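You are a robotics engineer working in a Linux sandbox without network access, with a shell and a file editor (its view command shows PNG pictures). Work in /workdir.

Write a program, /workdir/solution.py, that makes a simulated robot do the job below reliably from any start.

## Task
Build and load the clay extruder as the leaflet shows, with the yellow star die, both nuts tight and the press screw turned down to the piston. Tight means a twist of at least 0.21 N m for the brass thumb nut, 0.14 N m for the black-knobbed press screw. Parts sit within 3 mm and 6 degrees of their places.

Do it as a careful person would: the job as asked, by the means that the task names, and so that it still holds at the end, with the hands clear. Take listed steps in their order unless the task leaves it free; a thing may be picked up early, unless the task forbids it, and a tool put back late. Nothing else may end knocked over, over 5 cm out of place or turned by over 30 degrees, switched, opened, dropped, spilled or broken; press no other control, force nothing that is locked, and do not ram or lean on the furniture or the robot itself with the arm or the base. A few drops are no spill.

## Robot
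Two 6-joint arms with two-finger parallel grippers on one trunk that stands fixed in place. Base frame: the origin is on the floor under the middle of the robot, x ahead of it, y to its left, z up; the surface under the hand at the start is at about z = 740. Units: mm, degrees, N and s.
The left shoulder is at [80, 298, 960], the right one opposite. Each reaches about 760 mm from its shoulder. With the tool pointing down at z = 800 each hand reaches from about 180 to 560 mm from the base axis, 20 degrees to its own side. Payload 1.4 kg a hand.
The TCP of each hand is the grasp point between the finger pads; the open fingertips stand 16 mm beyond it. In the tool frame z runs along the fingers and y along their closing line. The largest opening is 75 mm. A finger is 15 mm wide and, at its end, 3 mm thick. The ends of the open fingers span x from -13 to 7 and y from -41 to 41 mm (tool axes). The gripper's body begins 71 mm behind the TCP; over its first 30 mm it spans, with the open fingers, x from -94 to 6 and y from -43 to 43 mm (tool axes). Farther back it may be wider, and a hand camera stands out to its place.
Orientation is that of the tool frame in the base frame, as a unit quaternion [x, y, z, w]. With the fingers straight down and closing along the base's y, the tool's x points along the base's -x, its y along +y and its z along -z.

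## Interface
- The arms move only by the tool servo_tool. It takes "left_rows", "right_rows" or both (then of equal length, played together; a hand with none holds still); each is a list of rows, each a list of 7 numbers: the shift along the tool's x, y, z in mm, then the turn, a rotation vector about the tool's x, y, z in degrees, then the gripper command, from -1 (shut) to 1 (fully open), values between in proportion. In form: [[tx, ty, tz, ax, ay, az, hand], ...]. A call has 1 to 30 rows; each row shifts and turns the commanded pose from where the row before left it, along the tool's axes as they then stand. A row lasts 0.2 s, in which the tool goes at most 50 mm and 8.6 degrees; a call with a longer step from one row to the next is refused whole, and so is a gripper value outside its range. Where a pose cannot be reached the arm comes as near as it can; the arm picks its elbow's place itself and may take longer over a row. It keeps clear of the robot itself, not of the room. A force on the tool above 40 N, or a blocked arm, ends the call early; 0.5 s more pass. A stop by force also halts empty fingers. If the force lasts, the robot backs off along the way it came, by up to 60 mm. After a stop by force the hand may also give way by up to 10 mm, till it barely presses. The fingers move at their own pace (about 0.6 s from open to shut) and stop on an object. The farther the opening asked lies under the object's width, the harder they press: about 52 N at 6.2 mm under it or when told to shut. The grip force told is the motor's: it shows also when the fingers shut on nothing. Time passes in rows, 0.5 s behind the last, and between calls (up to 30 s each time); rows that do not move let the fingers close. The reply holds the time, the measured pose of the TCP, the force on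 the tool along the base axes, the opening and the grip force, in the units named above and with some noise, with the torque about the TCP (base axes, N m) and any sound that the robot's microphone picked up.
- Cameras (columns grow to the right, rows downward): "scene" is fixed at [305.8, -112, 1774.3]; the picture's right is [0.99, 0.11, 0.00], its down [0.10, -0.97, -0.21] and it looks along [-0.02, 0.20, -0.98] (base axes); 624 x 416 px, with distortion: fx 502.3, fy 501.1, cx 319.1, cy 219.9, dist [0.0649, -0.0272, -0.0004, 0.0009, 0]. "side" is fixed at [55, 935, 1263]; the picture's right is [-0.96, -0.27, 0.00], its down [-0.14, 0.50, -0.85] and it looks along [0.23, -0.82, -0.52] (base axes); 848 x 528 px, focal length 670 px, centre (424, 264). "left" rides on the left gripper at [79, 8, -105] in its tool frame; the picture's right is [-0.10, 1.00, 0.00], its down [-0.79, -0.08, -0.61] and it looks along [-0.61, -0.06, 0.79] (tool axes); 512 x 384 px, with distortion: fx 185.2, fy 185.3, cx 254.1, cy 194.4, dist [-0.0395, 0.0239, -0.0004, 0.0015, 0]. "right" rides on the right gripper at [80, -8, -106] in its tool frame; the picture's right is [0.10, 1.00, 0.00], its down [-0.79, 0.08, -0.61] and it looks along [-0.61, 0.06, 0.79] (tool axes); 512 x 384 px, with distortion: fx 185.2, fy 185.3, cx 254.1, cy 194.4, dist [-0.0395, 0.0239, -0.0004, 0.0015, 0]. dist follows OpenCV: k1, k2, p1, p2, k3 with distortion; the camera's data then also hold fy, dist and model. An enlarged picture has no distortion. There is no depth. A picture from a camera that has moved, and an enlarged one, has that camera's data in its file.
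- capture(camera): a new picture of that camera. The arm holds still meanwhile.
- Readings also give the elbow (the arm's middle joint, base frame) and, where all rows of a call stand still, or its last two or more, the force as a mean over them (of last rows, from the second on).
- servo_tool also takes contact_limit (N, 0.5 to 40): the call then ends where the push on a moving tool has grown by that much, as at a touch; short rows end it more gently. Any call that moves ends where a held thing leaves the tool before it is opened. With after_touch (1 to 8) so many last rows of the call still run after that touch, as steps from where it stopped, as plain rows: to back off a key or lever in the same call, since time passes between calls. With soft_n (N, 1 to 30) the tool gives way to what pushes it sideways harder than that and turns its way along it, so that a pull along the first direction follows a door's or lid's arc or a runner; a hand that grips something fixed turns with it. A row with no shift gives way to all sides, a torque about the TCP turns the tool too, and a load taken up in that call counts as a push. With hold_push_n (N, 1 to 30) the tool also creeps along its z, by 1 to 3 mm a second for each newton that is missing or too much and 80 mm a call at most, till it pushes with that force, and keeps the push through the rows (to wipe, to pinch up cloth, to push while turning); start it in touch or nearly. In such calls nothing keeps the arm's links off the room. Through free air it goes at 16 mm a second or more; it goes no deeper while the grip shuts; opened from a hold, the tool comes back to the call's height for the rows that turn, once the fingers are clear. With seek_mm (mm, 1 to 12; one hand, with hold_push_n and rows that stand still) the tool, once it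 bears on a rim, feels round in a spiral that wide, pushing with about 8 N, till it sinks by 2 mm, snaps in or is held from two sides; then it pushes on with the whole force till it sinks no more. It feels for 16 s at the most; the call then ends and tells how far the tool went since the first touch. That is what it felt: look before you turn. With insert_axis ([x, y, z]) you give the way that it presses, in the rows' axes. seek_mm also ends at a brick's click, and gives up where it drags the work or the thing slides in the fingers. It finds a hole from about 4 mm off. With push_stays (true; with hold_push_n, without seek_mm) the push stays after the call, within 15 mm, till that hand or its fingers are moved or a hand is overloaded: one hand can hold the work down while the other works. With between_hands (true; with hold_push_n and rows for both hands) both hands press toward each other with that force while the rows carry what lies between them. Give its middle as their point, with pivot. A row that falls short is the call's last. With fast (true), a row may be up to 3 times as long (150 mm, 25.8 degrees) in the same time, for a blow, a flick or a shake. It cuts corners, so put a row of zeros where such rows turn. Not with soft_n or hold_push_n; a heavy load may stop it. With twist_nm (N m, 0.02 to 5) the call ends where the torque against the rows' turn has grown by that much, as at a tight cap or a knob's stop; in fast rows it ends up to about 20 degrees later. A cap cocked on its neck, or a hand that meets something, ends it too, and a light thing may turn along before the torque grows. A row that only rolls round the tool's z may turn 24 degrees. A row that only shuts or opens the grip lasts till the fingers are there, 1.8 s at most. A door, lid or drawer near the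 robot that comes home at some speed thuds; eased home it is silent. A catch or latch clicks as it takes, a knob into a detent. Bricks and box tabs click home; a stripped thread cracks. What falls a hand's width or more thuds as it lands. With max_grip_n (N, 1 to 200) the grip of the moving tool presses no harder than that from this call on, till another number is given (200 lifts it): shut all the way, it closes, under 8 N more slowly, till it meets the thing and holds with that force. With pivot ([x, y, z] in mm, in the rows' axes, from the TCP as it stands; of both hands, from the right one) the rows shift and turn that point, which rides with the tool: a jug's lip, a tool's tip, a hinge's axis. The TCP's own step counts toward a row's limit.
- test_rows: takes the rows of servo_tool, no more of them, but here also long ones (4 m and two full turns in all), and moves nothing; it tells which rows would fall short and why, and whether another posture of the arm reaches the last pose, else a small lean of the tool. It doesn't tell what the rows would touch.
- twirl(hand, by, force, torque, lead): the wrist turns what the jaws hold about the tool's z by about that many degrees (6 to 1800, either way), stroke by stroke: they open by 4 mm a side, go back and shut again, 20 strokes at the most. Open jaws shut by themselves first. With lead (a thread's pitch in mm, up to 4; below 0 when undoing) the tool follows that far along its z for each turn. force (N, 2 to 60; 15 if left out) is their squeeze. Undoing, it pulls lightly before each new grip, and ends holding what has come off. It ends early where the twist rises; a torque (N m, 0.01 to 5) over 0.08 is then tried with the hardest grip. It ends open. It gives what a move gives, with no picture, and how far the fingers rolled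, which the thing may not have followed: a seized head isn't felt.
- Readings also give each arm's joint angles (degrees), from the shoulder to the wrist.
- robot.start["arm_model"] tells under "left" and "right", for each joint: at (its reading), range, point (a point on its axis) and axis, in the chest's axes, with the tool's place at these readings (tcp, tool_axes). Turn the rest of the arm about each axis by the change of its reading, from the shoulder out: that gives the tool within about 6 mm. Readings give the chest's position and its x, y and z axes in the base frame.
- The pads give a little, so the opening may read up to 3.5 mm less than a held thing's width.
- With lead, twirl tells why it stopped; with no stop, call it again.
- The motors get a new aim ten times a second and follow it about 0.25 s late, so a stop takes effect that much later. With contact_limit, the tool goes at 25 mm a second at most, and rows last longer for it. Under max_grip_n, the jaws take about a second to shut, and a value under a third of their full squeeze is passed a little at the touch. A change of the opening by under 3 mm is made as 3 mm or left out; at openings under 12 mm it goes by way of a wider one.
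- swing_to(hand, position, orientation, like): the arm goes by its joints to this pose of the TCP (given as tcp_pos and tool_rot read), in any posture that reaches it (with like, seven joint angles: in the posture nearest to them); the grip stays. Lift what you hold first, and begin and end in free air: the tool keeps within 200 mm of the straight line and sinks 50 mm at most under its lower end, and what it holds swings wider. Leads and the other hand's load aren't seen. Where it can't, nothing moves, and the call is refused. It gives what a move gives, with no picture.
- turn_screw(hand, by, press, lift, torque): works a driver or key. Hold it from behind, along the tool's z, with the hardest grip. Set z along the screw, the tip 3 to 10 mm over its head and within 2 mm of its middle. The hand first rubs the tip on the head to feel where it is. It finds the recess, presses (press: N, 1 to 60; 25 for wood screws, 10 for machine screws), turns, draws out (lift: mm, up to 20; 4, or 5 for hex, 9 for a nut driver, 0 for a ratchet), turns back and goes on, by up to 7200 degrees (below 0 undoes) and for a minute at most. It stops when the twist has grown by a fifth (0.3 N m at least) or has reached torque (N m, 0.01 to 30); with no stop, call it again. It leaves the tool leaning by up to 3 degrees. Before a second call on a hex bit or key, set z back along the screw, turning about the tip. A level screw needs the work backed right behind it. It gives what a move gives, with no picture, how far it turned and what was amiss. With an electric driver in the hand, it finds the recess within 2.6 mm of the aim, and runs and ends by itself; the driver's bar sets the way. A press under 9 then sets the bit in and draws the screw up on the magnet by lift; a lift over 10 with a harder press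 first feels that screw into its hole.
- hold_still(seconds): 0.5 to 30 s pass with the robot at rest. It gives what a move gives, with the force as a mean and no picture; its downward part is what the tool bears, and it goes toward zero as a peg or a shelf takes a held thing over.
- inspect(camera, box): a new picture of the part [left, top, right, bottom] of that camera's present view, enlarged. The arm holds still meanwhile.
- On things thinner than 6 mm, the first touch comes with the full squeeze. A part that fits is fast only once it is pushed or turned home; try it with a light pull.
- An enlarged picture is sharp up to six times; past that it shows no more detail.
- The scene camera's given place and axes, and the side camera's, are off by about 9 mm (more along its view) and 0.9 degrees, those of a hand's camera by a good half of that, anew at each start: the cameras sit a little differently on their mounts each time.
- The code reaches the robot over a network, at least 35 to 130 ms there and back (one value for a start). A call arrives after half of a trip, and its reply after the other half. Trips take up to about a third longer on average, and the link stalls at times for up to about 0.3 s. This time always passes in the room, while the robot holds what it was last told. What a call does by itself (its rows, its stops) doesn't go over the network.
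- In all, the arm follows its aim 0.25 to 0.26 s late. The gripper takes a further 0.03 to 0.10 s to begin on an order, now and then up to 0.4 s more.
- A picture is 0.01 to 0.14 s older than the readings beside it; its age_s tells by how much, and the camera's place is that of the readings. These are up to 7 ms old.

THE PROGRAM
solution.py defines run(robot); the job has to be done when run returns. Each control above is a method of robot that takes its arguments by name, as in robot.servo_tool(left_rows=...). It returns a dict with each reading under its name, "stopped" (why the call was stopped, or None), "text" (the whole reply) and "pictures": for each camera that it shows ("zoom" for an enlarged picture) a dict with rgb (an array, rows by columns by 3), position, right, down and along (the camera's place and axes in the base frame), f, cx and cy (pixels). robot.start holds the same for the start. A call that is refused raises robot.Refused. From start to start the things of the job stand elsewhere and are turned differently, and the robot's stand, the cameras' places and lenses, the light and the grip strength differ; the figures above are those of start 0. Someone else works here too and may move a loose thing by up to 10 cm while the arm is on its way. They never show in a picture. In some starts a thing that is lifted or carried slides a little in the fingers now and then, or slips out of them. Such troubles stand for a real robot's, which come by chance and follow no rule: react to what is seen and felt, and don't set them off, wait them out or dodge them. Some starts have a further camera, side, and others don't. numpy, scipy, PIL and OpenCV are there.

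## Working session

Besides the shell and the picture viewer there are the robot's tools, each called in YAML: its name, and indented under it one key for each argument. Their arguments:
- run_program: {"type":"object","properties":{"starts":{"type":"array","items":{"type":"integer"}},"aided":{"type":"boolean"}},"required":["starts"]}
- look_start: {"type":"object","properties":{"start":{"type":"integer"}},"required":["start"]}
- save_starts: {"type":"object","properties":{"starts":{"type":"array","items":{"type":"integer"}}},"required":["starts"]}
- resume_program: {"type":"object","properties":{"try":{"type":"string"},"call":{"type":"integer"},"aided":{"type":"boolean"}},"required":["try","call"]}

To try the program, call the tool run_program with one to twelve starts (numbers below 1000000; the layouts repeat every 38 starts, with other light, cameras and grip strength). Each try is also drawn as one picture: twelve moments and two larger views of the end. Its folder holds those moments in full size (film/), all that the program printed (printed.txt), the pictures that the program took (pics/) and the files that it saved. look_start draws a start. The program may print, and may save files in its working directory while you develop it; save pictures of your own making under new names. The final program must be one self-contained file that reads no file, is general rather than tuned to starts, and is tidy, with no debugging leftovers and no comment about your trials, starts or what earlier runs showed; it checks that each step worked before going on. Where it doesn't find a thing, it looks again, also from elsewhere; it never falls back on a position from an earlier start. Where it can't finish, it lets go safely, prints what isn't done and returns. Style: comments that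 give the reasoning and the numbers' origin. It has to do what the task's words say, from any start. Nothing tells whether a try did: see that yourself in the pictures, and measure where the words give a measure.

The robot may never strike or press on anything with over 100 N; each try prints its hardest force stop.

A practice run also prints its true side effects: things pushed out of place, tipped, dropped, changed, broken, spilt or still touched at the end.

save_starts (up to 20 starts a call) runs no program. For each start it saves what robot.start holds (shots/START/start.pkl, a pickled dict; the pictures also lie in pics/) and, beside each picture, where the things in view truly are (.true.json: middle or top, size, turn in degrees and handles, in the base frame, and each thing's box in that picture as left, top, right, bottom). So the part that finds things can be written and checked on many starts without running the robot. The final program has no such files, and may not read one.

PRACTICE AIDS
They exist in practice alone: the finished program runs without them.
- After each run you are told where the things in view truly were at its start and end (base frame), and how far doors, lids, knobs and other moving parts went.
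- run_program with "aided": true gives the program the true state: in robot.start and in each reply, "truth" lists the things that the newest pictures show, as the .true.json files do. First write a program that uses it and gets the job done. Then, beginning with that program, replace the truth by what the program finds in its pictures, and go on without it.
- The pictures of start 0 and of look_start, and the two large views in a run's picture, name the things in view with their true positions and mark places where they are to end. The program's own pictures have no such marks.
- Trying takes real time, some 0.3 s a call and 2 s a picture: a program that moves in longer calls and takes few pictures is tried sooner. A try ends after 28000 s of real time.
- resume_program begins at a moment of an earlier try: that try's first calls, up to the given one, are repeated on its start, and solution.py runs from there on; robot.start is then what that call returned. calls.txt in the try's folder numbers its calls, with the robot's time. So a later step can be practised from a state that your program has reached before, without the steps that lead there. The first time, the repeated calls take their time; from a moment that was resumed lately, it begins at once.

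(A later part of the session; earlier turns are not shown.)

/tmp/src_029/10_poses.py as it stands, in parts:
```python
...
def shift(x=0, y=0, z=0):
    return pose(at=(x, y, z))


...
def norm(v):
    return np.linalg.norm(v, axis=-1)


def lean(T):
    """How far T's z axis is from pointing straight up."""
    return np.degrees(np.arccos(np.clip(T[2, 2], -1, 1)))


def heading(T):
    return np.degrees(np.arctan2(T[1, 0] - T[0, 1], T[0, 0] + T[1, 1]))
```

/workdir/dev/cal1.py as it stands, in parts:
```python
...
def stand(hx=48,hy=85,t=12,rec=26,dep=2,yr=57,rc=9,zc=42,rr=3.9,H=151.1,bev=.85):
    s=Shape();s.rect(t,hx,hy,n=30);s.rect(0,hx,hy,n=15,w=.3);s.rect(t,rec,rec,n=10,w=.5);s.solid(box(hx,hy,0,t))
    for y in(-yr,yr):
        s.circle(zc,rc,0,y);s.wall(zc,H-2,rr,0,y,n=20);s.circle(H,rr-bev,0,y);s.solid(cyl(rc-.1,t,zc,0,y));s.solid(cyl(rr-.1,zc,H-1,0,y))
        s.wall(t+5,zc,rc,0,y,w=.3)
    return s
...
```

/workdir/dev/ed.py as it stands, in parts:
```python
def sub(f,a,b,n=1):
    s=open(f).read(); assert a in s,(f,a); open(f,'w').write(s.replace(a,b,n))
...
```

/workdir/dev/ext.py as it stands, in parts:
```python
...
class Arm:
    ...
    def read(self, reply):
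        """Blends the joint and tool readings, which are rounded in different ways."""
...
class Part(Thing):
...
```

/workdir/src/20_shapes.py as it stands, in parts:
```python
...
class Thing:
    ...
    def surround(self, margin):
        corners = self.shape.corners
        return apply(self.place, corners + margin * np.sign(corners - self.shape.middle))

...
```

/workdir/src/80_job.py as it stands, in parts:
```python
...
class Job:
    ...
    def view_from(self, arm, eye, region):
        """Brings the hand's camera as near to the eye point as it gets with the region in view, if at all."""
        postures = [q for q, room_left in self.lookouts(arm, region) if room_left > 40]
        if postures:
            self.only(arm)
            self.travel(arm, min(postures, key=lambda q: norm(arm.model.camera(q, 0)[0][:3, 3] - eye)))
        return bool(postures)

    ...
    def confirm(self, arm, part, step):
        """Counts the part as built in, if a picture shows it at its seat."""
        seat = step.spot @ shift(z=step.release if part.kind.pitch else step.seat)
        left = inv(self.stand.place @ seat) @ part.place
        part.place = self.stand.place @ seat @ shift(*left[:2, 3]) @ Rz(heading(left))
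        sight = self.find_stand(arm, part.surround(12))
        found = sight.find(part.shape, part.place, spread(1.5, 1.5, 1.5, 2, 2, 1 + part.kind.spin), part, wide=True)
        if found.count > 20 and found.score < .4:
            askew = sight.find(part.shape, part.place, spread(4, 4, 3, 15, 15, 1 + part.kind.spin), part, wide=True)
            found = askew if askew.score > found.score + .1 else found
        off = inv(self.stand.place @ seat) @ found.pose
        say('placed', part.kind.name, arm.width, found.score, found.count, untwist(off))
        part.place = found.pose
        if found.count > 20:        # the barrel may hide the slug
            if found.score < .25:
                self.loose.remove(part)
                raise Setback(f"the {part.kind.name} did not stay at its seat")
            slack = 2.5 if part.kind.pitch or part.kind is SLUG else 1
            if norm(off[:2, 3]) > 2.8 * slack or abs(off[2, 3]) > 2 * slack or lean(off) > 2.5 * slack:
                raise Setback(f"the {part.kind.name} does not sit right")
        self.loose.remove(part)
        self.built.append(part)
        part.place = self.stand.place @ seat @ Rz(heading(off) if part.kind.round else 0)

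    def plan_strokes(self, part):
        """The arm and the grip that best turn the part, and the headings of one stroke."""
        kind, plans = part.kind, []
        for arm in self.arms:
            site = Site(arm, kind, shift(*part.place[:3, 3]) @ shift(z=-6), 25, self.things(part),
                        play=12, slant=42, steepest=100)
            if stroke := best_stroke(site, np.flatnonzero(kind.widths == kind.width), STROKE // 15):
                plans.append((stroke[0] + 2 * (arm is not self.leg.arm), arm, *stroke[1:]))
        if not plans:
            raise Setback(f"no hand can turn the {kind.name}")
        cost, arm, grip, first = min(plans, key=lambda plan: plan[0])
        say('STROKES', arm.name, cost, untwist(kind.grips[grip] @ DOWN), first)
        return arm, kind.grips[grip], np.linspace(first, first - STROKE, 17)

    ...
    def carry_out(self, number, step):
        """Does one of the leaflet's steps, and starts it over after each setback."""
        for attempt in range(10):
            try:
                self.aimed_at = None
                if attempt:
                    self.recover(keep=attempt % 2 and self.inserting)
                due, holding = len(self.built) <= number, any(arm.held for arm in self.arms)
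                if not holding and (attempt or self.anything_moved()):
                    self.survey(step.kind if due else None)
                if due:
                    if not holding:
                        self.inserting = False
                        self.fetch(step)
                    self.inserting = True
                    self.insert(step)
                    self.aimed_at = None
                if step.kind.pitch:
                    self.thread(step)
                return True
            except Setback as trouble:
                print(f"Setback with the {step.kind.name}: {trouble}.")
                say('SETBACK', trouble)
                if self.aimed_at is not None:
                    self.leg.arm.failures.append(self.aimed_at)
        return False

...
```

```bash
cd /workdir && cat src/50_parts.py src/60_plan.py
```

```text
# ------------------------------------------------------------------ the parts

class Kind:
    """A kind of part: its shape, which has its origin in the middle of its foot, and how to grip it.

    The fingers close along y, on one of the widths in holds. Their tips reach down to one of
    the heights given with it, which leave the part's lower end free for what it goes into.
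    The part looks the same in so many turns about its axis as alike says. Side is its
    lean when tipped over, and spin how much a turn about its axis shows in a picture.
    """

    def __init__(self, name, shape, colour, weight, holds, ends=None, alike=24, two_ended=False,
                 squeeze=200, offsets=(0,), side=90, centre=None, spin=.1, pitch=0, turning_grip=0, tight=0):
        self.name, self.shape, self.colour, self.weight, self.squeeze = name, shape, colour, weight, squeeze
        self.width, self.round, self.two_ended = max(holds), alike == 24, two_ended
        self.turns, self.side, self.spin = np.array([Rz(360 / alike * k) for k in range(alike)]), Rx(side), spin
        self.pitch, self.turning_grip, self.tight = pitch, turning_grip, tight
        self.head = shape.solids[0].middle      # the middle of its bulk
        self.centre = self.head if centre is None else np.array([0, 0, centre])     # of its mass
        pads = []
        for (width, tips), tilt, x in product(holds.items(), np.arange(-120, 121, 7.5), offsets):
            # A tilt lets a corner of the fingertips dip lower.
            corner = np.radians(min(abs(tilt), 45))
            dip = (FINGER_Z[-1] - PADS[2]) * np.cos(corner) + FINGER_FRONT * np.sin(corner)
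            for rank, tip in enumerate(tips):
                at, cost = shift(x, 0, tip + dip) @ Ry(-tilt) @ DOWN, rank + abs(x) / (2 if self.round else 20)
                pads.append((at, width, cost))
                if not two_ended and abs(tilt) <= 60:       # for a part that lies upside down
                    pads.append((self.flipped(np.eye(4)) @ at if width == self.width else at @ DOWN, width, cost + 2))
        if ends:
            pads += [(shift(0, ends[1], self.head[2]) @ Rx(90) @ Rz(yaw), ends[0], 5) for yaw in (0, 180)]
        grips = []
        for at, width, cost in pads:
            tool, hand = at @ shift(z=-PADS[2]), hand_balls(round(width) + 6)
            if ((shape.distance(apply(tool, hand[:, :3])) - hand[:, 3]).min() > 2.2
                    and shape.distance(apply(at, [(0, 0, 2)]))[0] < 1):
                grips.append((tool, width, cost))
        self.grips, self.widths, self.grip_costs = map(np.array, zip(*grips))

    @cached_property
    def lies(self):
        """Ways in which the part may lie, some 20 degrees apart."""
        yaws = [0] if self.round else range(0, 360 // len(self.turns), 20)
        flat = [np.eye(4)] if self.two_ended else [np.eye(4), Rx(180)]
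        return ([Rz(yaw) @ T for T in flat for yaw in yaws]
                + [Rz(yaw) @ self.side for yaw in range(0, 180 if self.two_ended else 360, 22)])

    def lies_like(self, place):
        """The ways of lying that could be mistaken for this one from afar."""
        axes = pose(place[:3, :3])
        ways = [axes] if self.two_ended else [axes, axes @ Rx(180)]
        return ways + [T for T in self.lies if self.round and lean(T) % 180 < 1 and norm(T[2] - axes[2]) > .1]

    @cached_property
    def inside(self):
        """Points all through the part's bulk."""
        bulk = self.shape.solids[0]
        points = np.random.default_rng(0).uniform(bulk.low, bulk.high, (300, 3))
        return points[np.all([bulk.distance(points) < -1, *(h.distance(points) > 1 for h in self.shape.holes)], 0)]

    @cached_property
    def disc(self):
        """Level offsets from the part's middle that stay on the part."""
        a = np.arange(24) * np.pi / 12
        return self.width * np.c_[np.cos(a), np.sin(a), 0 * a] * np.tile([.15, .3, .45], 8)[:, None]

    def flipped(self, place):
        """The place with the part's bulk turned end for end."""
        return place @ shift(z=2 * self.head[2]) @ Rx(180)

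    def alike(self, place):
        """All poses that come to the same as this one. Those of a tipped round part begin with its y level."""
        ends = [T for T in (place, self.flipped(place)) if lean(T) < 135] if self.two_ended else [place]
        if self.round and 8 < lean(place) < 172:
            ends = [T @ Rz(np.degrees(np.arctan2(-T[2, 1], -T[2, 0]))) for T in ends]
        return np.vstack([T @ self.turns for T in ends])


# A colour is a list of ranges of the three numbers in Survey.colours, measured in all kinds of
# light. Glare bleaches brass and clay, the piston's top is glossy, and steel mirrors anything.
ANY = [((-9, -9, -9), (9, 9, 9))]
PALE, DULL = [((-.15, -.15, -.22), (.17, .15, 9))], [((-.15, -.15, -9), (.17, .15, .1))]
BLACK = [((-.15, -.15, -9), (.25, .15, -.47))]
YELLOW, RED = [((-.12, -9, -.15), (.14, -.04, 9))], [((.12, -.18, -.5), (9, .15, 9))]
BRASS = [((-.1, -9, -9), (.45, -.45, 9)), ((-.1, -9, .17), (.15, .03, 9))]
TERRACOTTA = [((.28, -.55, -.7), (.8, -.12, 9)), ((.1, -.55, .14), (.8, -.12, 9))]

TILE = Kind("white tile", tile_shape(), PALE, 1, {50: (4.5,)}, alike=4, two_ended=True)
HOLDER = Kind("die holder", holder_shape(), PALE, 2.3, {58: (2.2,)}, alike=2, offsets=range(-48, 29, 4))
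DIE = Kind("yellow star die", puck_shape(23, 13, 1, 1), YELLOW, .4, {46: (6.2,)}, (13, 14), two_ended=True)
BARREL = Kind("barrel", barrel_shape(), ANY, 1.5, {55: (35, 44)}, (60, 22))
SLUG = Kind("clay slug", puck_shape(19, 40, 2.4, 2.7), TERRACOTTA, 1, {38: (24,)}, (40, 4), two_ended=True, squeeze=15)
PISTON = Kind("piston", puck_shape(19.3, 24, 1.3, 1.4), DULL, .4, {38.6: (13.5,)}, (24, 4), two_ended=True)
SPACER = Kind("spacer", spacer_shape(), ANY, .9, {15.6: (48, 57)}, two_ended=True, offsets=(0, 3, -3))
YOKE = Kind("yoke", yoke_shape(), RED, 4, {36: (2,)}, alike=2, offsets=(0, -20, 20))
NUT = Kind("thumb nut", nut_shape(), BRASS, .7, {29: (5, 2, -1, 7.5)}, (10, 15), pitch=1.25, turning_grip=30, tight=.48)
SCREW = Kind("press screw", screw_shape(), BLACK, .8, {44: (57, 54), 11: (32, 25)}, (14.3, 19.2), side=74, centre=42, spin=18,
             pitch=1.75, turning_grip=16, tight=.36)

# The leaflet's steps. The heights follow from the parts' sizes: where a part's foot
# meets what it goes into or onto, where it is let go, and where it ends.
# Some go into a part that has play of its own, which is then measured, too.
Step = namedtuple("Step", "kind spot entry release seat into", defaults=[None])
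STEPS = (Step(TILE, shift(), 12, 10, 10),
         Step(HOLDER, Rz(90), ROD_TOP, 42, 42),
         Step(DIE, shift(), 54, 50, 50, HOLDER),
         Step(BARREL, shift(), 63, 54, 54, DIE),
         Step(SLUG, shift(), 114, 92.5, 63, BARREL),
         Step(PISTON, shift(), 114, 103, 103, BARREL),
         *(Step(SPACER, shift(y=y), ROD_TOP, 54, 54) for y in RODS),
         Step(YOKE, Rz(90), ROD_TOP, 128, 128),
         *(Step(NUT, shift(y=y), ROD_TOP, 145.3, 138) for y in RODS),
         Step(SCREW, shift(), 143, 137.6, 127, YOKE))
LAST_STEP = {step.kind: step for step in STEPS}


class Part(Thing):
    def __init__(self, kind, place, perched=False):
        super().__init__(kind.shape, place)
        self.kind, self.perched = kind, perched       # perched: lying on what is built


def floor_under(points, stand):
    """The height of the table, the board or the stand's plate under each point."""
    floor = TABLE
    for box, at in ((BOARD, np.eye(4)), (STAND.solids[0], stand.place)):
        off = abs((points - apply(at, box.middle)) @ at[:3, :2]) - (box.high - box.low)[:2] / 2
        inside = -np.maximum(off[..., 0], off[..., 1])
        # A step counts in full from 2.5 mm inside, since a part may lean against its side.
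        floor = floor + (box.high[2] - box.low[2]) * np.clip(inside / 2.5, 0, 1)
    return floor


def settled(kind, place, stand, slack=.1):
    """The place after the part has tipped about its centre of mass till it can sink no further.
    It stays as it is while that centre lies less than the slack beyond its support."""
    centre = apply(place, kind.centre)
    axes = place[:3, :3]
    tips = np.array([(0, 0, 0, x, y, 0) for x in (0, -1, 1) for y in (0, -1, 1)])
    for size in (4, 1, .25):
        for _ in range(12):
            tried = twist(size * tips)[:, :3, :3] @ axes
            skin = (kind.shape.skin[::2] - kind.centre) @ tried.transpose(0, 2, 1) + centre
            lifts = (floor_under(skin, stand) - skin[..., 2]).max(1)
            least = (lifts + slack * np.radians(size * norm(tips))).argmin()
            axes = tried[least]
            if least == 0:
                break
    return pose(axes, centre - axes @ kind.centre + (0, 0, lifts[least]))


def uneven(kind, place, stand):
    """Whether a part that lies about there may reach across a step of the floor."""
    skin = apply(place, kind.shape.skin[::5])
    return np.ptp(floor_under(skin + np.array([(4, 4, 0), (-4, -4, 0)])[:, None], stand)) > 1


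def evidence(found):
    """Chance alone puts a quarter of the edge points on a step. Few things lie upside down."""
    return (found.score - .25) * found.count * (.8 if lean(found.pose) > 135 else 1)


def grid(low, high, step):
    """Points on a level grid, at the height of low."""
    return np.array([(x, y, low[2]) for x, y in product(*(np.arange(low[i], high[i], step) for i in (0, 1)))])


def best(pairs, count):
    """The poses of highest merit among pairs of merit and pose."""
    return [place for _, place in sorted(pairs, key=lambda pair: -pair[0])[:count]]


def locate(sight, kind, spot, lies, stand, on_top=True, tries=200, keep=3):
    """Fits a part that is seen toward the spot, lying in one of the given ways.

    The spot is the middle of the part's bulk or, if on_top and the part lies flat, of its top.
    """
    shape, eye, to_camera = kind.shape, sight.camera[:3, 3], inv(sight.camera)

    def lay(place, point, through):
        """Slides the point along its line of sight till the part rests."""
        height = through[2]
        for _ in range(3):
            aim = eye + (through - eye) * (eye[2] - height) / (eye[2] - through[2])
            place = settled(kind, shift(*aim - apply(place, point)) @ place, stand, 4.5 if lean(place) % 180 < 1 else .1)
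            height = apply(place, point)[2]
        return place

    def doubt(place, along, yaw):
        tilt = 3 if lean(place) % 180 > 1 and uneven(kind, place, stand) else 1
        level = inv(place) @ shift(*apply(place, kind.head))
        cov = carried(spread(along, along, tilt / 3, tilt, tilt, yaw), level) + spread(.05, .05)
        if kind.round:
            cov[5], cov[:, 5], cov[5, 5] = 0, 0, kind.spin ** 2
        return cov

    def search(place, slack):
        cov = doubt(place, slack, 9)
        if kind is SPACER and on_top and lean(place) > 45:     # a lying tube's spot may be either end
            cov[2, 2] += 25 ** 2
        merit, found = sight.search(shape, to_camera @ place, cov, tries=tries)
        return merit, sight.camera @ found

    tops = [(on_top and lean(T) % 180 < 1) * T[2, :3] * (shape.solids[0].high - kind.head)[2] for T in lies]
    places = best([search(lay(T, kind.head + top, spot), 4) for T, top in zip(lies, tops)], keep)
    # Near a step, a few mm decide whether the part lies level or tips over it.
    tipped = []
    for place in places:
        head, known = apply(place, kind.head), [place]
        for offset in ((6, 6, 0), (-6, -6, 0), (6, -6, 0), (-6, 6, 0)) if uneven(kind, place, stand) else ():
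            other = settled(kind, shift(*offset) @ place, stand)
            if all(norm(other[:3, 2] - T[:3, 2]) > .12 for T in known):
                known.append(other)
                tipped.append(search(other, 5))
    fits = []
    for place in places + best(tipped, keep):
        guess = lay(place, kind.head, apply(place, kind.head))
        guess = guess if norm(guess[:3, 2] - place[:3, 2]) < .2 else place
        fits.append(sight.find(shape, guess, doubt(guess, 2, 5), wide=not on_top))
    return max(fits, key=evidence)


class Relief:
    """The height of the highest known thing over each square of the bench. Nothing stays on a rod's tip."""

    LOW, STEP = np.array([-300, -600]), 2

    def __init__(self, things):
        cells = np.indices((330, 600)).reshape(2, -1).T
        sky = np.c_[self.LOW + self.STEP * cells, np.full(len(cells), 500)]
        heights = np.full(len(cells), TABLE, np.float32)
        for thing in (GROUND, *things):
            near = np.flatnonzero(norm((sky - thing.middle)[:, :2]) < thing.shape.reach)
            start, way = apply(inv(thing.place), sky[near]), 1e-9 - thing.place[2:3, :3]
            for solid in thing.shape.solids:
                a, b = solid.span(start, way)
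                for hole in thing.shape.holes:
                    c, d = hole.span(start, way)
                    a = np.where((c < a + .1) & (d > a), d, a)
                hit = (a < b - .1) & (solid.high[0] - solid.low[0] > 9)
                heights[near[hit]] = np.maximum(heights[near[hit]], 500 - a[hit])
        self.heights = cv2.erode(heights.reshape(330, 600), np.ones((3, 3)))    # a part may lean against a side

    def under(self, points):
        cells = np.clip(np.round((points[..., :2] - self.LOW) / self.STEP).astype(int), 0, (329, 599))
        return self.heights[cells[..., 0], cells[..., 1]]

    def drop(self, kind, axes, spots):
        """The poses of a part that is lowered over each spot, without turning, till it touches."""
        skin = (kind.shape.skin[::len(kind.shape.skin) // 70] - kind.head) @ axes.T
        places = np.tile(pose(axes, -axes @ kind.head), (len(spots), 1, 1))
        places[:, :2, 3] += spots[:, :2]
        places[:, 2, 3] += (self.under(spots[:, None] + skin) - skin[:, 2]).max(1)
        return places

    def bears(self, kind, place):
        """Whether the part would stay so, since no tip of 10 degrees lets it sink by much."""
        tips = [Rz(yaw) @ Rx(10) @ Rz(-yaw) @ place for yaw in range(0, 360, 45)]
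        heights = [apply(self.drop(kind, T[:3, :3], apply(place, [kind.head]))[0], kind.centre)[2] for T in (place, *tips)]
        return min(heights) > heights[0] - 1.5


def rummage(sights, kind, spots, relief):
    """Fits a part that may lie over any of the spots, at any slant and on top of anything; best fit first.

    In one picture so free a search may take other things' edges for the part's. Pictures
    from several sides agree only on the part itself.
    """
    shape, random = kind.shape, np.random.default_rng(0)
    bare = [Sight(sight.views, sight.camera, sight.doubt, []) for sight in sights]
    spots = spots[np.argsort(norm(spots - spots.mean(0)))]

    def likeliest(sights, places, blur):
        merit = sum(sight.rate(shape, places, blur) for sight in sights)
        return merit.max(), places[merit.argmax()]

    def rested(place):
        return relief.drop(kind, place[:3, :3], apply(place, [kind.head]))[0]

    def doubt(place, along, tilt):
        cov = carried(spread(along, along, .7, tilt, tilt, tilt), inv(place) @ shift(*apply(place, kind.head)))
        if kind.round:
            cov[5], cov[:, 5], cov[5, 5] = 0, 0, kind.spin ** 2
        return cov

    slanted = [twist((0, 0, 0, *random.normal(size=3) * 15)) @ T for T in kind.lies * (12 if kind.round else 40)]
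    ways = [T[:3, :3] for T in kind.lies + slanted] + list(Rotation.random(200, 0).as_matrix())
    found = [likeliest(bare, relief.drop(kind, axes, spots), 2.5) for axes in ways]
    for count, along, tilt, blur in ((60, 2, 5, 2), (40, 1.5, 3.5, 1.3), (20, 1, 2, .8), (10, .5, 1, .5)):
        draws = np.vstack([np.zeros(6), random.normal(size=(400, 6))])
        found = [likeliest(sights, T @ twist(draws @ np.linalg.cholesky(doubt(T, along, tilt)).T), blur)
                 for T in (rested(T) if blur > 1 else T for T in best(found, count))]
    fits = []
    for place in best(found, 6):
        if len(sights) == 1:    # one picture tells the distance poorly
            place = sights[0].find(shape, rested(place), doubt(place, 2, 2), wide=True).pose
        seen = [sight.find(shape, place, doubt(place, 1, 2)) for sight in sights]
        count = sum(fit.count for fit in seen)
        score = sum(fit.score * fit.count for fit in seen) / max(count, 1)
        # An unsteady pose is less likely, but the part may lean on a rod.
        fits.append(Fit(kind.flipped(place) if kind.two_ended and lean(place) > 90 else place, seen[0].cov,
                        score * (1 if relief.bears(kind, place) else .8), count / len(seen)))
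    return sorted(fits, key=evidence, reverse=True)

# ------------------------------------------------------------------- planning

RIM, SHALLOW = 4.5, 4.5
STROKE = 120
HOVER = 45      # the hand waits this far above a grip, which leaves the fingertips above any part


def gap(arm, q, things, width=None, held=None, enough=30):
    """The room round the arm, and the thing in its hand (tool's frame), at these readings."""
    frames = arm.model.shoulder @ links(q + arm.model.zero)
    balls = arm_balls(frames, arm.width if width is None else width)
    if held:
        skin = apply(frames[6] @ held.place, held.shape.skin)
        balls = np.vstack([balls, np.c_[skin, np.zeros(len(skin))]])
    return clearance(balls, things, enough)


def strain(q):
    """A cost for postures near the joints' ends, with a stretched elbow or a bent wrist."""
    cost = (np.maximum(15 - room(q), 0) / 6) ** 2 + (q[..., 4] / 45) ** 2 + (q[..., 5] / 120) ** 2
    return np.where(room(q) > 4, cost + (np.minimum(q[..., 2] + 30, 0) / 20) ** 2, np.inf)


class Site:
    """All ways in which one arm can hold a part at a place and lift it straight up by rise.

    Costs start as those of the posture alone; the slow test for room is added
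    only for the grips that come into question.
    """

    def __init__(self, arm, kind, place, rise, things, play=7, slant=60, steepest=61, turns=0):
        """The fingers are open by play beyond the part's width. A tilt of the tool by slant costs 1; beyond
        61 degrees the hand's back strikes the table. The hand must also be free for so many turns of 15 degrees."""
        self.arm, self.kind, self.rise, self.things = arm, kind, rise, things
        self.widths, self.turns = kind.widths + play, np.arange(turns + 1)
        self.tools = kind.alike(place)[None] @ kind.grips[:, None]
        self.low, high = (arm.rough_joints(shift(z=z) @ self.tools) for z in (0, rise))
        self.costs = np.mean([np.roll(strain(self.low) + strain(high), k, 1) for k in self.turns], 0) / 2
        tilts = np.degrees(np.arccos(np.clip(-self.tools[..., 2, 2], -1, 1)))
        self.costs += np.where(tilts < steepest, (tilts / slant) ** 2, np.inf)
        for tool in arm.failures:       # a pose like one that has failed is tried only if the others are worse
            change = (self.tools - tool)[..., :3, :]
            self.costs += 4 * ((norm(norm(change[..., :3])) < .5) & (norm(change[..., 3]) < 25))
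        self.tested = np.zeros(self.costs.shape, bool)

    def test(self, grip, k):
        low, width = self.low[grip, k], self.widths[grip]
        least = 10
        if gap(self.arm, low, [GROUND], width) < 1:
            least = 0
        for q in self.low[grip, k - self.turns[1:]]:
            least = min(least, gap(self.arm, q, self.things, width, enough=10))
        for share in np.linspace(0, 1, 2 + int(self.rise / 35)):
            if least > 1:
                q = self.arm.rough_joints(shift(z=share * self.rise) @ self.tools[grip, k])
                least = min(least, gap(self.arm, q, self.things, width, enough=10))
        self.costs[grip, k] += ((10 - least) / 4) ** 2 if least > 1 else np.inf
        self.tested[grip, k] = True


Leg = namedtuple("Leg", "cost arm grip start end")


def best_leg(start, end, limit=np.inf):
    """The cheapest grip that serves at both sites, or None if none costs less than the limit."""
    while start.arm is end.arm:
        totals = start.kind.grip_costs + start.costs.min(1) + end.costs.min(1)
        grip = totals.argmin()
        if totals[grip] >= limit:
            return None
        ends = [(site, site.costs[grip].argmin()) for site in (start, end)]
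        untested = [(site, k) for site, k in ends if not site.tested[grip, k]]
        if not untested:
            return Leg(totals[grip], start.arm, grip, *(site.tools[grip, k] for site, k in ends))
        untested[0][0].test(grip, untested[0][1])


def best_stroke(site, grips, steps):
    """The grip and first heading with which the arm most easily turns a part by steps of 15 degrees."""
    runs = (np.arange(24)[:, None] - np.arange(steps + 1)) % 24
    while True:
        totals = site.kind.grip_costs[grips, None] + 2 * site.costs[grips][:, runs].mean(-1)
        row, first = np.unravel_index(totals.argmin(), totals.shape)
        if totals[row, first] == np.inf:
            return None
        untested = [k for k in runs[first] if not site.tested[grips[row], k]]
        if not untested:
            return totals[row, first], grips[row], 15 * first
        site.test(grips[row], untested[0])


class Poke:
    """Stands in for a kind of part at a site where the shut fingertips only push, slanted to any side."""

    grips = np.array([Ry(tilt) @ Rz(roll) @ DOWN @ shift(z=-FINGER_Z[-1])
                      for tilt in range(0, 61, 15) for roll in range(0, 360, 30)])
    widths = np.zeros(len(grips))
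    alike = staticmethod(lambda place: place @ NUT.turns)


def best_push(sites):
    """The cost and the tool poses of the easiest attitude that serves at all the sites, or None."""
    while True:
        totals = sum(site.costs for site in sites) / len(sites)
        at = np.unravel_index(totals.argmin(), totals.shape)
        if totals[at] == np.inf:
            return None
        untested = [site for site in sites if not site.tested[at]]
        if not untested:
            return totals[at], [site.tools[at] for site in sites]
        untested[0].test(*at)


def free_path(arm, goal, things, held=None, margin=20):
    """Waypoints to the goal that keep the margin, or near the ends what room the ends have."""
    ends = np.array([arm.q, goal])
    gaps = np.array([gap(arm, q, things, held=held) for q in ends])

    def clear(a, b):
        line = np.linspace(a, b, int(abs(b - a).max() / 1.5) + 2)
        for q in line[np.random.default_rng(0).permutation(len(line))]:
            needed = min(margin, (gaps - 2 + .7 * abs(q - ends).max(1)).min())
            if gap(arm, q, things, held=held, enough=margin) < needed:
                return False
        return True

    if clear(*ends):
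        return [goal]
    # Leaning the upper arm back and raising the forearm takes the hand up and in.
    lifts = [size * np.array(way) for size in (0, 4, 8, 13, 20, 30, 45)
             for way in ((0, -1, 0, 1, 0, 0), (0, -1, 1, 0, 0, 0), (0, -.3, -.7, 1, 0, 0), (0, -1, 0, 0, 0, 0))][3:]
    lifts += list(np.random.default_rng(0).normal(size=(24, 6)) * (6, 15, 15, 15, 10, 10))
    vias = [[q + lift for lift in lifts if room(q + lift) > 1 and clear(q, q + lift)] for q in ends]
    pairs = [(a, b) for a in vias[0] for b in vias[1]]
    for a, b in sorted(pairs, key=lambda pair: norm(pair - ends).sum()):
        if clear(a, b):
            return [a, b, goal]
    raise Setback("no free way was found")
```

```bash
cd /workdir && cat src/70_scene.py; cat dev/lg.py dev/ed.py
```

```text
# ------------------------------------------------------------ the scene camera

FIXED_CAMERA = spread(9, .9)    # how far it is from its given place, by the task's figures


def top_view(view, camera, height, low, high, step):
    """The picture redrawn on a level plane; rows run along x and columns along y."""
    x, y = np.meshgrid(np.arange(low[0], high[0], step), np.arange(low[1], high[1], step), indexing="ij")
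    pixels = view.project(apply(inv(camera), np.stack([x, y, 0 * x + height], -1)))
    return view.sample(view.rgb, pixels), view.shows(pixels)


def board_fits(robot, name):
    """Ways to fit the bench to a fixed camera's picture: each a score and the stand's pose in the base frame."""
    view = zoom(robot, name)
    given = camera_place(robot.start["pictures"][name])
    height = 740 - TABLE    # the task gives the table's height
    image, shown = top_view(view, given, height, (100, -700), (900, 700), 4)
    hue, saturation, _ = cv2.split(cv2.cvtColor(image, cv2.COLOR_RGB2HSV))
    for least in (45, 25, 80):      # how strongly the wood is coloured depends on the light
        wood = ((hue > 6) & (hue < 23) & (saturation > least) & shown).astype(np.uint8)
        wood = cv2.morphologyEx(wood, cv2.MORPH_OPEN, np.ones((7, 7)))
        outlines = cv2.findContours(wood, cv2.RETR_EXTERNAL, cv2.CHAIN_APPROX_SIMPLE)[0]
        for outline in sorted(outlines, key=cv2.contourArea)[-1:]:
            corners = cv2.boxPoints(cv2.minAreaRect(outline))[:, ::-1] * 4 + (100, -700)
            across, along = sorted((corners[1] - corners[0], corners[2] - corners[1]), key=norm)
            middle = shift(*corners.mean(0), height) @ Rz(np.degrees(np.arctan2(*across[::-1])))
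            unseen = BOARD.high[1] - norm(along) / 2    # either end may lie outside the picture
            for y, flip in product((0, unseen, -unseen) if abs(unseen) > 8 else (0,), (0, 180)):
                stand = middle @ shift(y=y) @ Rz(flip) @ shift(-BOARD.middle[0])
                sight = Sight([view], inv(stand) @ given, FIXED_CAMERA, [])
                found = sight.find(BENCH, np.eye(4), spread(8, 12, 5, .1, .1, 1), wide=True)
                stand = stand @ found.pose
                yield found.score, shift(*stand[:2, 3], height) @ Rz(heading(stand))


def find_bench(robot):
    """The scene camera's pose and the robot's base frame, both in the stand's frame.

    A true fit scores about 0.7; with the board end for end, up to 0.6.
    """
    fits = []
    for name in ("scene", "side", "scene"):
        if name in robot.start["pictures"] and not any(score > .62 for score, _ in fits):
            fits += board_fits(robot, name)
    for stand in best(fits, 1):
        camera = inv(stand) @ camera_place(robot.start["pictures"]["scene"])
        found = Sight([zoom(robot, "scene")], camera, 2 * FIXED_CAMERA, []).find_camera(wide=True)
        say('SCENE', found.score, [round(float(score), 2) for score, _ in fits])
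        if found.score > .35:
            return found.pose, inv(stand)
    raise Setback("the stand is not in view")


def within(colours, ranges):
    return np.any([((colours > low) & (colours < high)).all(-1) for low, high in ranges], 0)


class Survey:
    """The bench as the scene camera shows it in enlarged tiles, joined into one top view."""

    LOW, HIGH, STEP, LEVEL = np.array([-225, -555]), np.array([320, 555]), 1.5, 8
    WOOD = (.19, -.27, 0)       # the board's colour in white light

    def __init__(self, views, camera, stand):
        self.views, self.camera, self.stand = views, camera, stand
        drawn = [top_view(v, camera, self.LEVEL, self.LOW, self.HIGH, self.STEP) for v in views]
        whole, self.shown = drawn[0]
        self.image, glare = whole.astype(np.float32), whole.max(2) > 250
        for tile, shown in drawn[1:]:       # each tile has its own exposure
            if shown.any():
                self.image[shown] = tile[shown] * np.median((whole[shown, 1] + 1.) / (tile[shown, 1] + 1.))
                glare[shown] = tile[shown].max(1) > 250
        cells = np.indices(self.shown.shape).transpose(1, 2, 0)
        self.points = np.dstack([self.LOW + self.STEP * cells, np.full(self.shown.shape, self.LEVEL)])
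        self.board = ((self.points > BOARD.low) & (self.points < BOARD.high))[..., :2].all(-1)
        # A colour is the logarithms of red over green, of blue over green and of the brightness.
        logs = np.log(self.image + 8)
        colours = np.dstack([logs[..., ::2] - logs[..., 1:2], logs.max(2)])
        self.colours = colours - np.median(colours[self.board & self.shown], 0) + self.WOOD
        self.colours[glare, 2] = 1
        self.spots = self.find_rings() + self.find_darkest()

    def mask(self, colour):
        return within(self.colours, colour) & self.shown

    def blobs(self, mask, least):
        """The outlines of those patches of the mask that are at least so long."""
        mask = cv2.morphologyEx(mask.astype(np.uint8), cv2.MORPH_OPEN, np.ones((3, 3)))
        outlines = cv2.findContours(mask, cv2.RETR_EXTERNAL, cv2.CHAIN_APPROX_NONE)[0]
        return [self.points[o[:, 0, 1], o[:, 0, 0]] for o in sorted(outlines, key=cv2.contourArea, reverse=True)
                if min(cv2.minAreaRect(o)[1]) * self.STEP > 20 and max(cv2.minAreaRect(o)[1]) * self.STEP > least]

    def find_rings(self):
        """Places that are ringed by an outline of a part's size."""
        tone = np.sqrt(cv2.GaussianBlur(self.image, (0, 0), .7) + 10)
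        gx, gy = (cv2.Sobel(tone, cv2.CV_32F, *d) / 4 for d in ((1, 0), (0, 1)))
        share = self.shown / ((gx * gx + gy * gy).sum(2) + .6)
        even, odd = (gx * gx - gy * gy).sum(2) * share, 2 * (gx * gy).sum(2) * share
        v, u = np.mgrid[-26:27, -26:27]
        angle, ringed = 2 * np.arctan2(v, u), 0
        for radius in (8, 14, 19, 25):
            ring = np.exp(-.5 * ((np.hypot(u, v) * self.STEP - radius) / 3) ** 2)
            ring /= ring.sum()
            ringed = np.maximum(ringed, cv2.filter2D(even, -1, ring * np.cos(angle))
                                + cv2.filter2D(odd, -1, ring * np.sin(angle)))
        peaks = (ringed == cv2.dilate(ringed, np.ones((15, 15)))) & (ringed > .24) & self.shown
        return list(self.points[peaks])

    def find_darkest(self):
        """The middles of the darkest patches that are as wide as the knob's edge."""
        dark = np.where(self.mask(DULL), -self.colours[..., 2], 0).astype(np.float32)
        dark = cv2.GaussianBlur(cv2.morphologyEx(dark, cv2.MORPH_OPEN, np.ones((6, 6))), (0, 0), 4)
        dark -= .5 * cv2.GaussianBlur(dark, (0, 0), 16)
        peaks = (dark == cv2.dilate(dark, np.ones((21, 21)))) & (dark > .2) & self.mask(BLACK)
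        return list(self.points[peaks][np.argsort(-dark[peaks])[:8]])

    def along_sight(self, points, height):
        eye = self.camera[:3, 3]
        return eye + (points - eye) * (eye[2] - height) / (eye[2] - points[..., 2:])

    def claim(self, thing, lowest=TABLE, margin=1):
        """Drops the spots that a known thing accounts for."""
        heights = np.arange(lowest, apply(thing.place, thing.shape.corners)[:, 2].max() + 3, 3)[:, None]
        self.spots = [s for s in self.spots if thing.distance(self.along_sight(s, heights)).min() > margin]

    def share(self, colour, points):
        """How many of the points show that colour."""
        cells = np.round((self.along_sight(points, self.LEVEL)[:, :2] - self.LOW) / self.STEP).astype(int)
        return within(self.colours[tuple(np.clip(cells, 0, np.array(self.shown.shape) - 1).T)], colour).mean()

    def sight(self, spot, hiders=()):
        seen = apply(inv(self.camera), spot)
        view = min(self.views[1:], key=lambda v: (abs(v.project(seen) - v.size / 2) - v.size / 2).max() / v.f)
        return Sight([view], self.camera, spread(.1, .02), hiders)

    def find_part(self, kind, spots, lies, hiders, others):
        """The likeliest fit of a part that lies in one of these ways, or None."""
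        fits = []
        for spot in spots:
            if self.share(kind.colour, spot + kind.disc) > .2:
                found = locate(self.sight(spot, hiders), kind, spot, lies, self.stand)
                inside = apply(found.pose, kind.inside)
                if self.share(kind.colour, inside) > .4 and all((t.distance(inside) < 0).mean() < .1 for t in others):
                    fits.append(found)
        return max(fits, key=evidence, default=None)

    def find_parts(self, kinds, hiders):
        """Most parts stand upright and are found at once; the rest are sought in any position."""
        parts, left, all_spots = [], sorted(kinds, key=lambda kind: -kind.shape.reach), self.spots
        for upright, anywhere, enough in ((True, False, .55), (True, True, .6), (False, False, .33)):
            for kind in [k for k in left if k is not SCREW or not upright]:
                lies = [T for T in kind.lies if lean(T) < 1 or not upright]
                spots = all_spots if anywhere else self.spots
                found = self.find_part(kind, spots, lies, hiders, hiders + parts)
                if found and found.score > enough:
                    parts.append(Part(kind, found.pose))
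                    self.claim(parts[-1])
                    left.remove(kind)
        return parts

    def find_clutter(self):
        """The leaflet, the dies of other colours, and a box round each heap of cloth."""
        clutter = []
        for points in self.blobs(self.mask([((-9, -9, -9), (9, -.16, 9))]) & ~self.board, 80):
            low, high = points.min(0), points.max(0)
            clutter.append(Thing(Shape(Box(*(high - low)[:2] / 2 + 8, TABLE, 120, *(low + high)[:2] / 2))))
        for points in self.blobs(self.mask([((-9, -9, -.5), (-.17, 0, 9)), ((-9, .09, -.5), (-.07, 9, 9))]), 35):
            clutter.append(Thing(DIE.shape, shift(*points.mean(0)[:2])))
        for points in self.blobs(self.mask([((-.2, -.2, -.1), (.2, .2, 9))]) & ~self.board, 250)[:1]:
            foot = points[points[:, 0] < points[:, 0].min() + 80]
            guess = shift(foot[:, 0].min() + 20, foot[:, 1].min() / 2 + foot[:, 1].max() / 2, TABLE) @ LEAFLET_LEAN
            sight = Sight(self.views[:1], self.camera, spread(.1, .02), [])
            cov = carried(spread(15, 20, .5, .1, .5, 6), inv(LEAFLET_LEAN))
            clutter.append(Thing(LEAFLET, sight.find(LEAFLET, guess, cov, wide=True).pose))
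        return clutter

"""lg.py run from to : log lines between call numbers; lg.py run : only headlines"""
import sys,re
L=open(f'/workdir/runs/{sys.argv[1]}/log.txt').read().split('\n')
def cl(l): return re.sub(r' +',' ',re.sub(r'^\[(\d+) (\d+)s \d+r\]',r'\1',l)).replace('[ ','[').replace(' ]',']').replace('np.float64','')[:int(sys.argv[4]) if len(sys.argv)>4 else 190]
for l in L:
    m=re.match(r'\[(\d+) ',l)
    if len(sys.argv)>3:
        if not m or int(sys.argv[2])<=int(m[1])<=int(sys.argv[3]): 
            if l: print(cl(l))
    elif re.search('ROUTE|SETBACK|SOUND|placed|STROKES|Trace|Error',l): print(cl(l))
def sub(f,a,b,n=1):
    s=open(f).read(); assert a in s,(f,a); open(f,'w').write(s.replace(a,b,n))
def between(f,a,b,new):
    s=open(f).read(); i=s.index(a); j=s.index(b,i) if b else len(s); open(f,'w').write(s[:i]+new+s[j:])
import os; os.chdir('/workdir/src')
```

```bash
cd /workdir && cat > /tmp/e.py <<'EOF'
exec(open('/workdir/dev/ed.py').read())
sub('80_job.py','''            if norm(off[:2, 3]) > 2.8 * slack or abs(off[2, 3]) > 2 * slack or lean(off) > 2.5 * slack:
''','''            turned = not part.kind.round and min(abs(heading(off @ T)) for T in part.kind.turns) > 4
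            if turned or norm(off[:2, 3]) > 2.8 * slack or abs(off[2, 3]) > 2 * slack or lean(off) > 2.5 * slack:
''')
sub('80_job.py','''    def plan_strokes(self, part):
''','''    def landed(self, step):
        """Whether a part that left the fingers early has slid into its seat by itself."""
        seat = Part(step.kind, self.stand.place @ step.spot @ shift(z=step.seat))
        near = [part for part in self.loose if part.kind is step.kind and norm(part.middle - seat.middle) < 5]
        if near and not step.kind.pitch and self.view_from(self.leg.arm, (-150, 0, 300), seat.surround(40)):
            with suppress(Setback):
                self.confirm(self.leg.arm, near[0], step)
                return True
        return False

    def plan_strokes(self, part):
''')
sub('80_job.py','''                if due:
                    if not holding:
''','''                if due and not self.landed(step):
                    if not holding:
''')
EOF
python3 /tmp/e.py; cat src/00_head.py; sed -n 1,84p src/10_poses.py; grep -n "class Thing" -A28 src/20_shapes.py
```

```text
"""Builds and loads the clay extruder in the leaflet's order.

The scene camera finds the parts roughly. Each hand camera is calibrated on the
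stand and its board, and then measures each part before it is gripped, in the
fingers and at its seat, by fitting the part's edges to enlarged pictures.

Lengths are in mm, angles in degrees. Poses are 4 x 4 matrices in the stand's
frame unless said otherwise: its origin lies on the board under the middle of
the stand, z points up and y along the line of the two rods.
"""
from collections import namedtuple
from functools import cached_property, lru_cache
from itertools import product

import cv2
import numpy as np
from scipy.spatial.transform import Rotation


# ---------------------------------------------------------------------- poses

def pose(axes=np.eye(3), at=(0, 0, 0)):
    T = np.eye(4)
    T[:3, :3], T[:3, 3] = axes, at
    return T


def shift(x=0, y=0, z=0):
    return pose(at=(x, y, z))


def turn(i, j, degrees):
    """The turn that takes axis i toward axis j."""
    T = np.eye(4)
    T[i, i] = T[j, j] = np.cos(np.radians(degrees))
    T[j, i] = np.sin(np.radians(degrees))
    T[i, j] = -T[j, i]
    return T


def Rx(degrees):
    return turn(1, 2, degrees)


def Ry(degrees):
    return turn(2, 0, degrees)


def Rz(degrees):
    return turn(0, 1, degrees)


def inv(T):
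    return pose(T[:3, :3].T, -T[:3, :3].T @ T[:3, 3])


def apply(T, points):
    return np.asarray(points, float) @ T[:3, :3].T + T[:3, 3]


def twist(x):
    """The pose, or stack of poses, for a shift and a rotation vector."""
    x = np.asarray(x, float)
    T = np.zeros(x.shape[:-1] + (4, 4))
    T[..., :3, :3] = Rotation.from_rotvec(x[..., 3:], degrees=True).as_matrix()
    T[..., :3, 3], T[..., 3, 3] = x[..., :3], 1
    return T


def untwist(T):
    return np.r_[T[:3, 3], Rotation.from_matrix(T[:3, :3]).as_rotvec(degrees=True)]


def adjoint(T):
    """Carries a small twist from T's own frame into its parent's frame."""
    A = np.zeros((6, 6))
    A[:3, :3] = A[3:, 3:] = T[:3, :3]
    A[:3, 3:] = np.radians(np.cross(np.eye(3), T[:3, 3])) @ T[:3, :3]
    return A


def carried(cov, T):
    return adjoint(T) @ cov @ adjoint(T).T


def spread(*sigmas):
    """The covariance of a twist: six sigmas, or one each for shift and turn."""
    return np.diag(np.square(np.repeat(sigmas, 6 // len(sigmas)), dtype=float))


def norm(v):
    return np.linalg.norm(v, axis=-1)


def lean(T):
    """How far T's z axis is from pointing straight up."""
    return np.degrees(np.arccos(np.clip(T[2, 2], -1, 1)))


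def heading(T):
    return np.degrees(np.arctan2(T[1, 0] - T[0, 1], T[0, 0] + T[1, 1]))

129:class Thing:
130-    """A shape at a place."""
131-
132-    def __init__(self, shape, place=np.eye(4)):
133-        self.shape, self.place = shape, place
134-
135-    @property
136-    def middle(self):
137-        return apply(self.place, self.shape.middle)
138-
139-    def surround(self, margin):
140-        corners = self.shape.corners
141-        return apply(self.place, corners + margin * np.sign(corners - self.shape.middle))
142-
143-    def distance(self, points):
144-        return self.shape.distance(apply(inv(self.place), points))
145-
146-
147-class Group:
148-    """Things that are fitted as one, in the frame of the first."""
149-
150-    def __init__(self, *things):
151-        self.members = [(thing.shape, inv(things[0].place) @ thing.place) for thing in things]
152-        self.middle, self.reach = things[0].shape.middle, things[0].shape.reach
153-
154-    def edges(self, eye):
155-        rows = [(shape.edges(apply(inv(at), eye)), at) for shape, at in self.members]
156-        return np.vstack([np.c_[apply(at, e[:, :3]), e[:, 3:6] @ at[:3, :3].T, e[:, 6]] for e, at in rows])
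157-
```

```bash
cd /workdir && cat > /tmp/e.py <<'EOF'
exec(open('/workdir/dev/ed.py').read())
sub('00_head.py','from functools','from contextlib import suppress\nfrom functools')
sub('80_job.py','''        if near and not step.kind.pitch and self.view_from(self.leg.arm, (-150, 0, 300), seat.surround(40)):
            with suppress(Setback):
                self.confirm(self.leg.arm, near[0], step)
''','''        if near and not step.kind.pitch and self.view_from(self.arms[0], (-150, 0, 300), seat.surround(40)):
            with suppress(Setback):
                self.confirm(self.arms[0], near[0], step)
''')
EOF
python3 /tmp/e.py; sed -i "s/'ROUTE|SETBACK/'ROUTE|PUSH|SEEK|SETBACK/" dev/lg.py; python3 build.py t_common.py t_run.py && python3 -c "import ast;ast.parse(open('/workdir/solution.py').read())"
```

```text
(no output)
```

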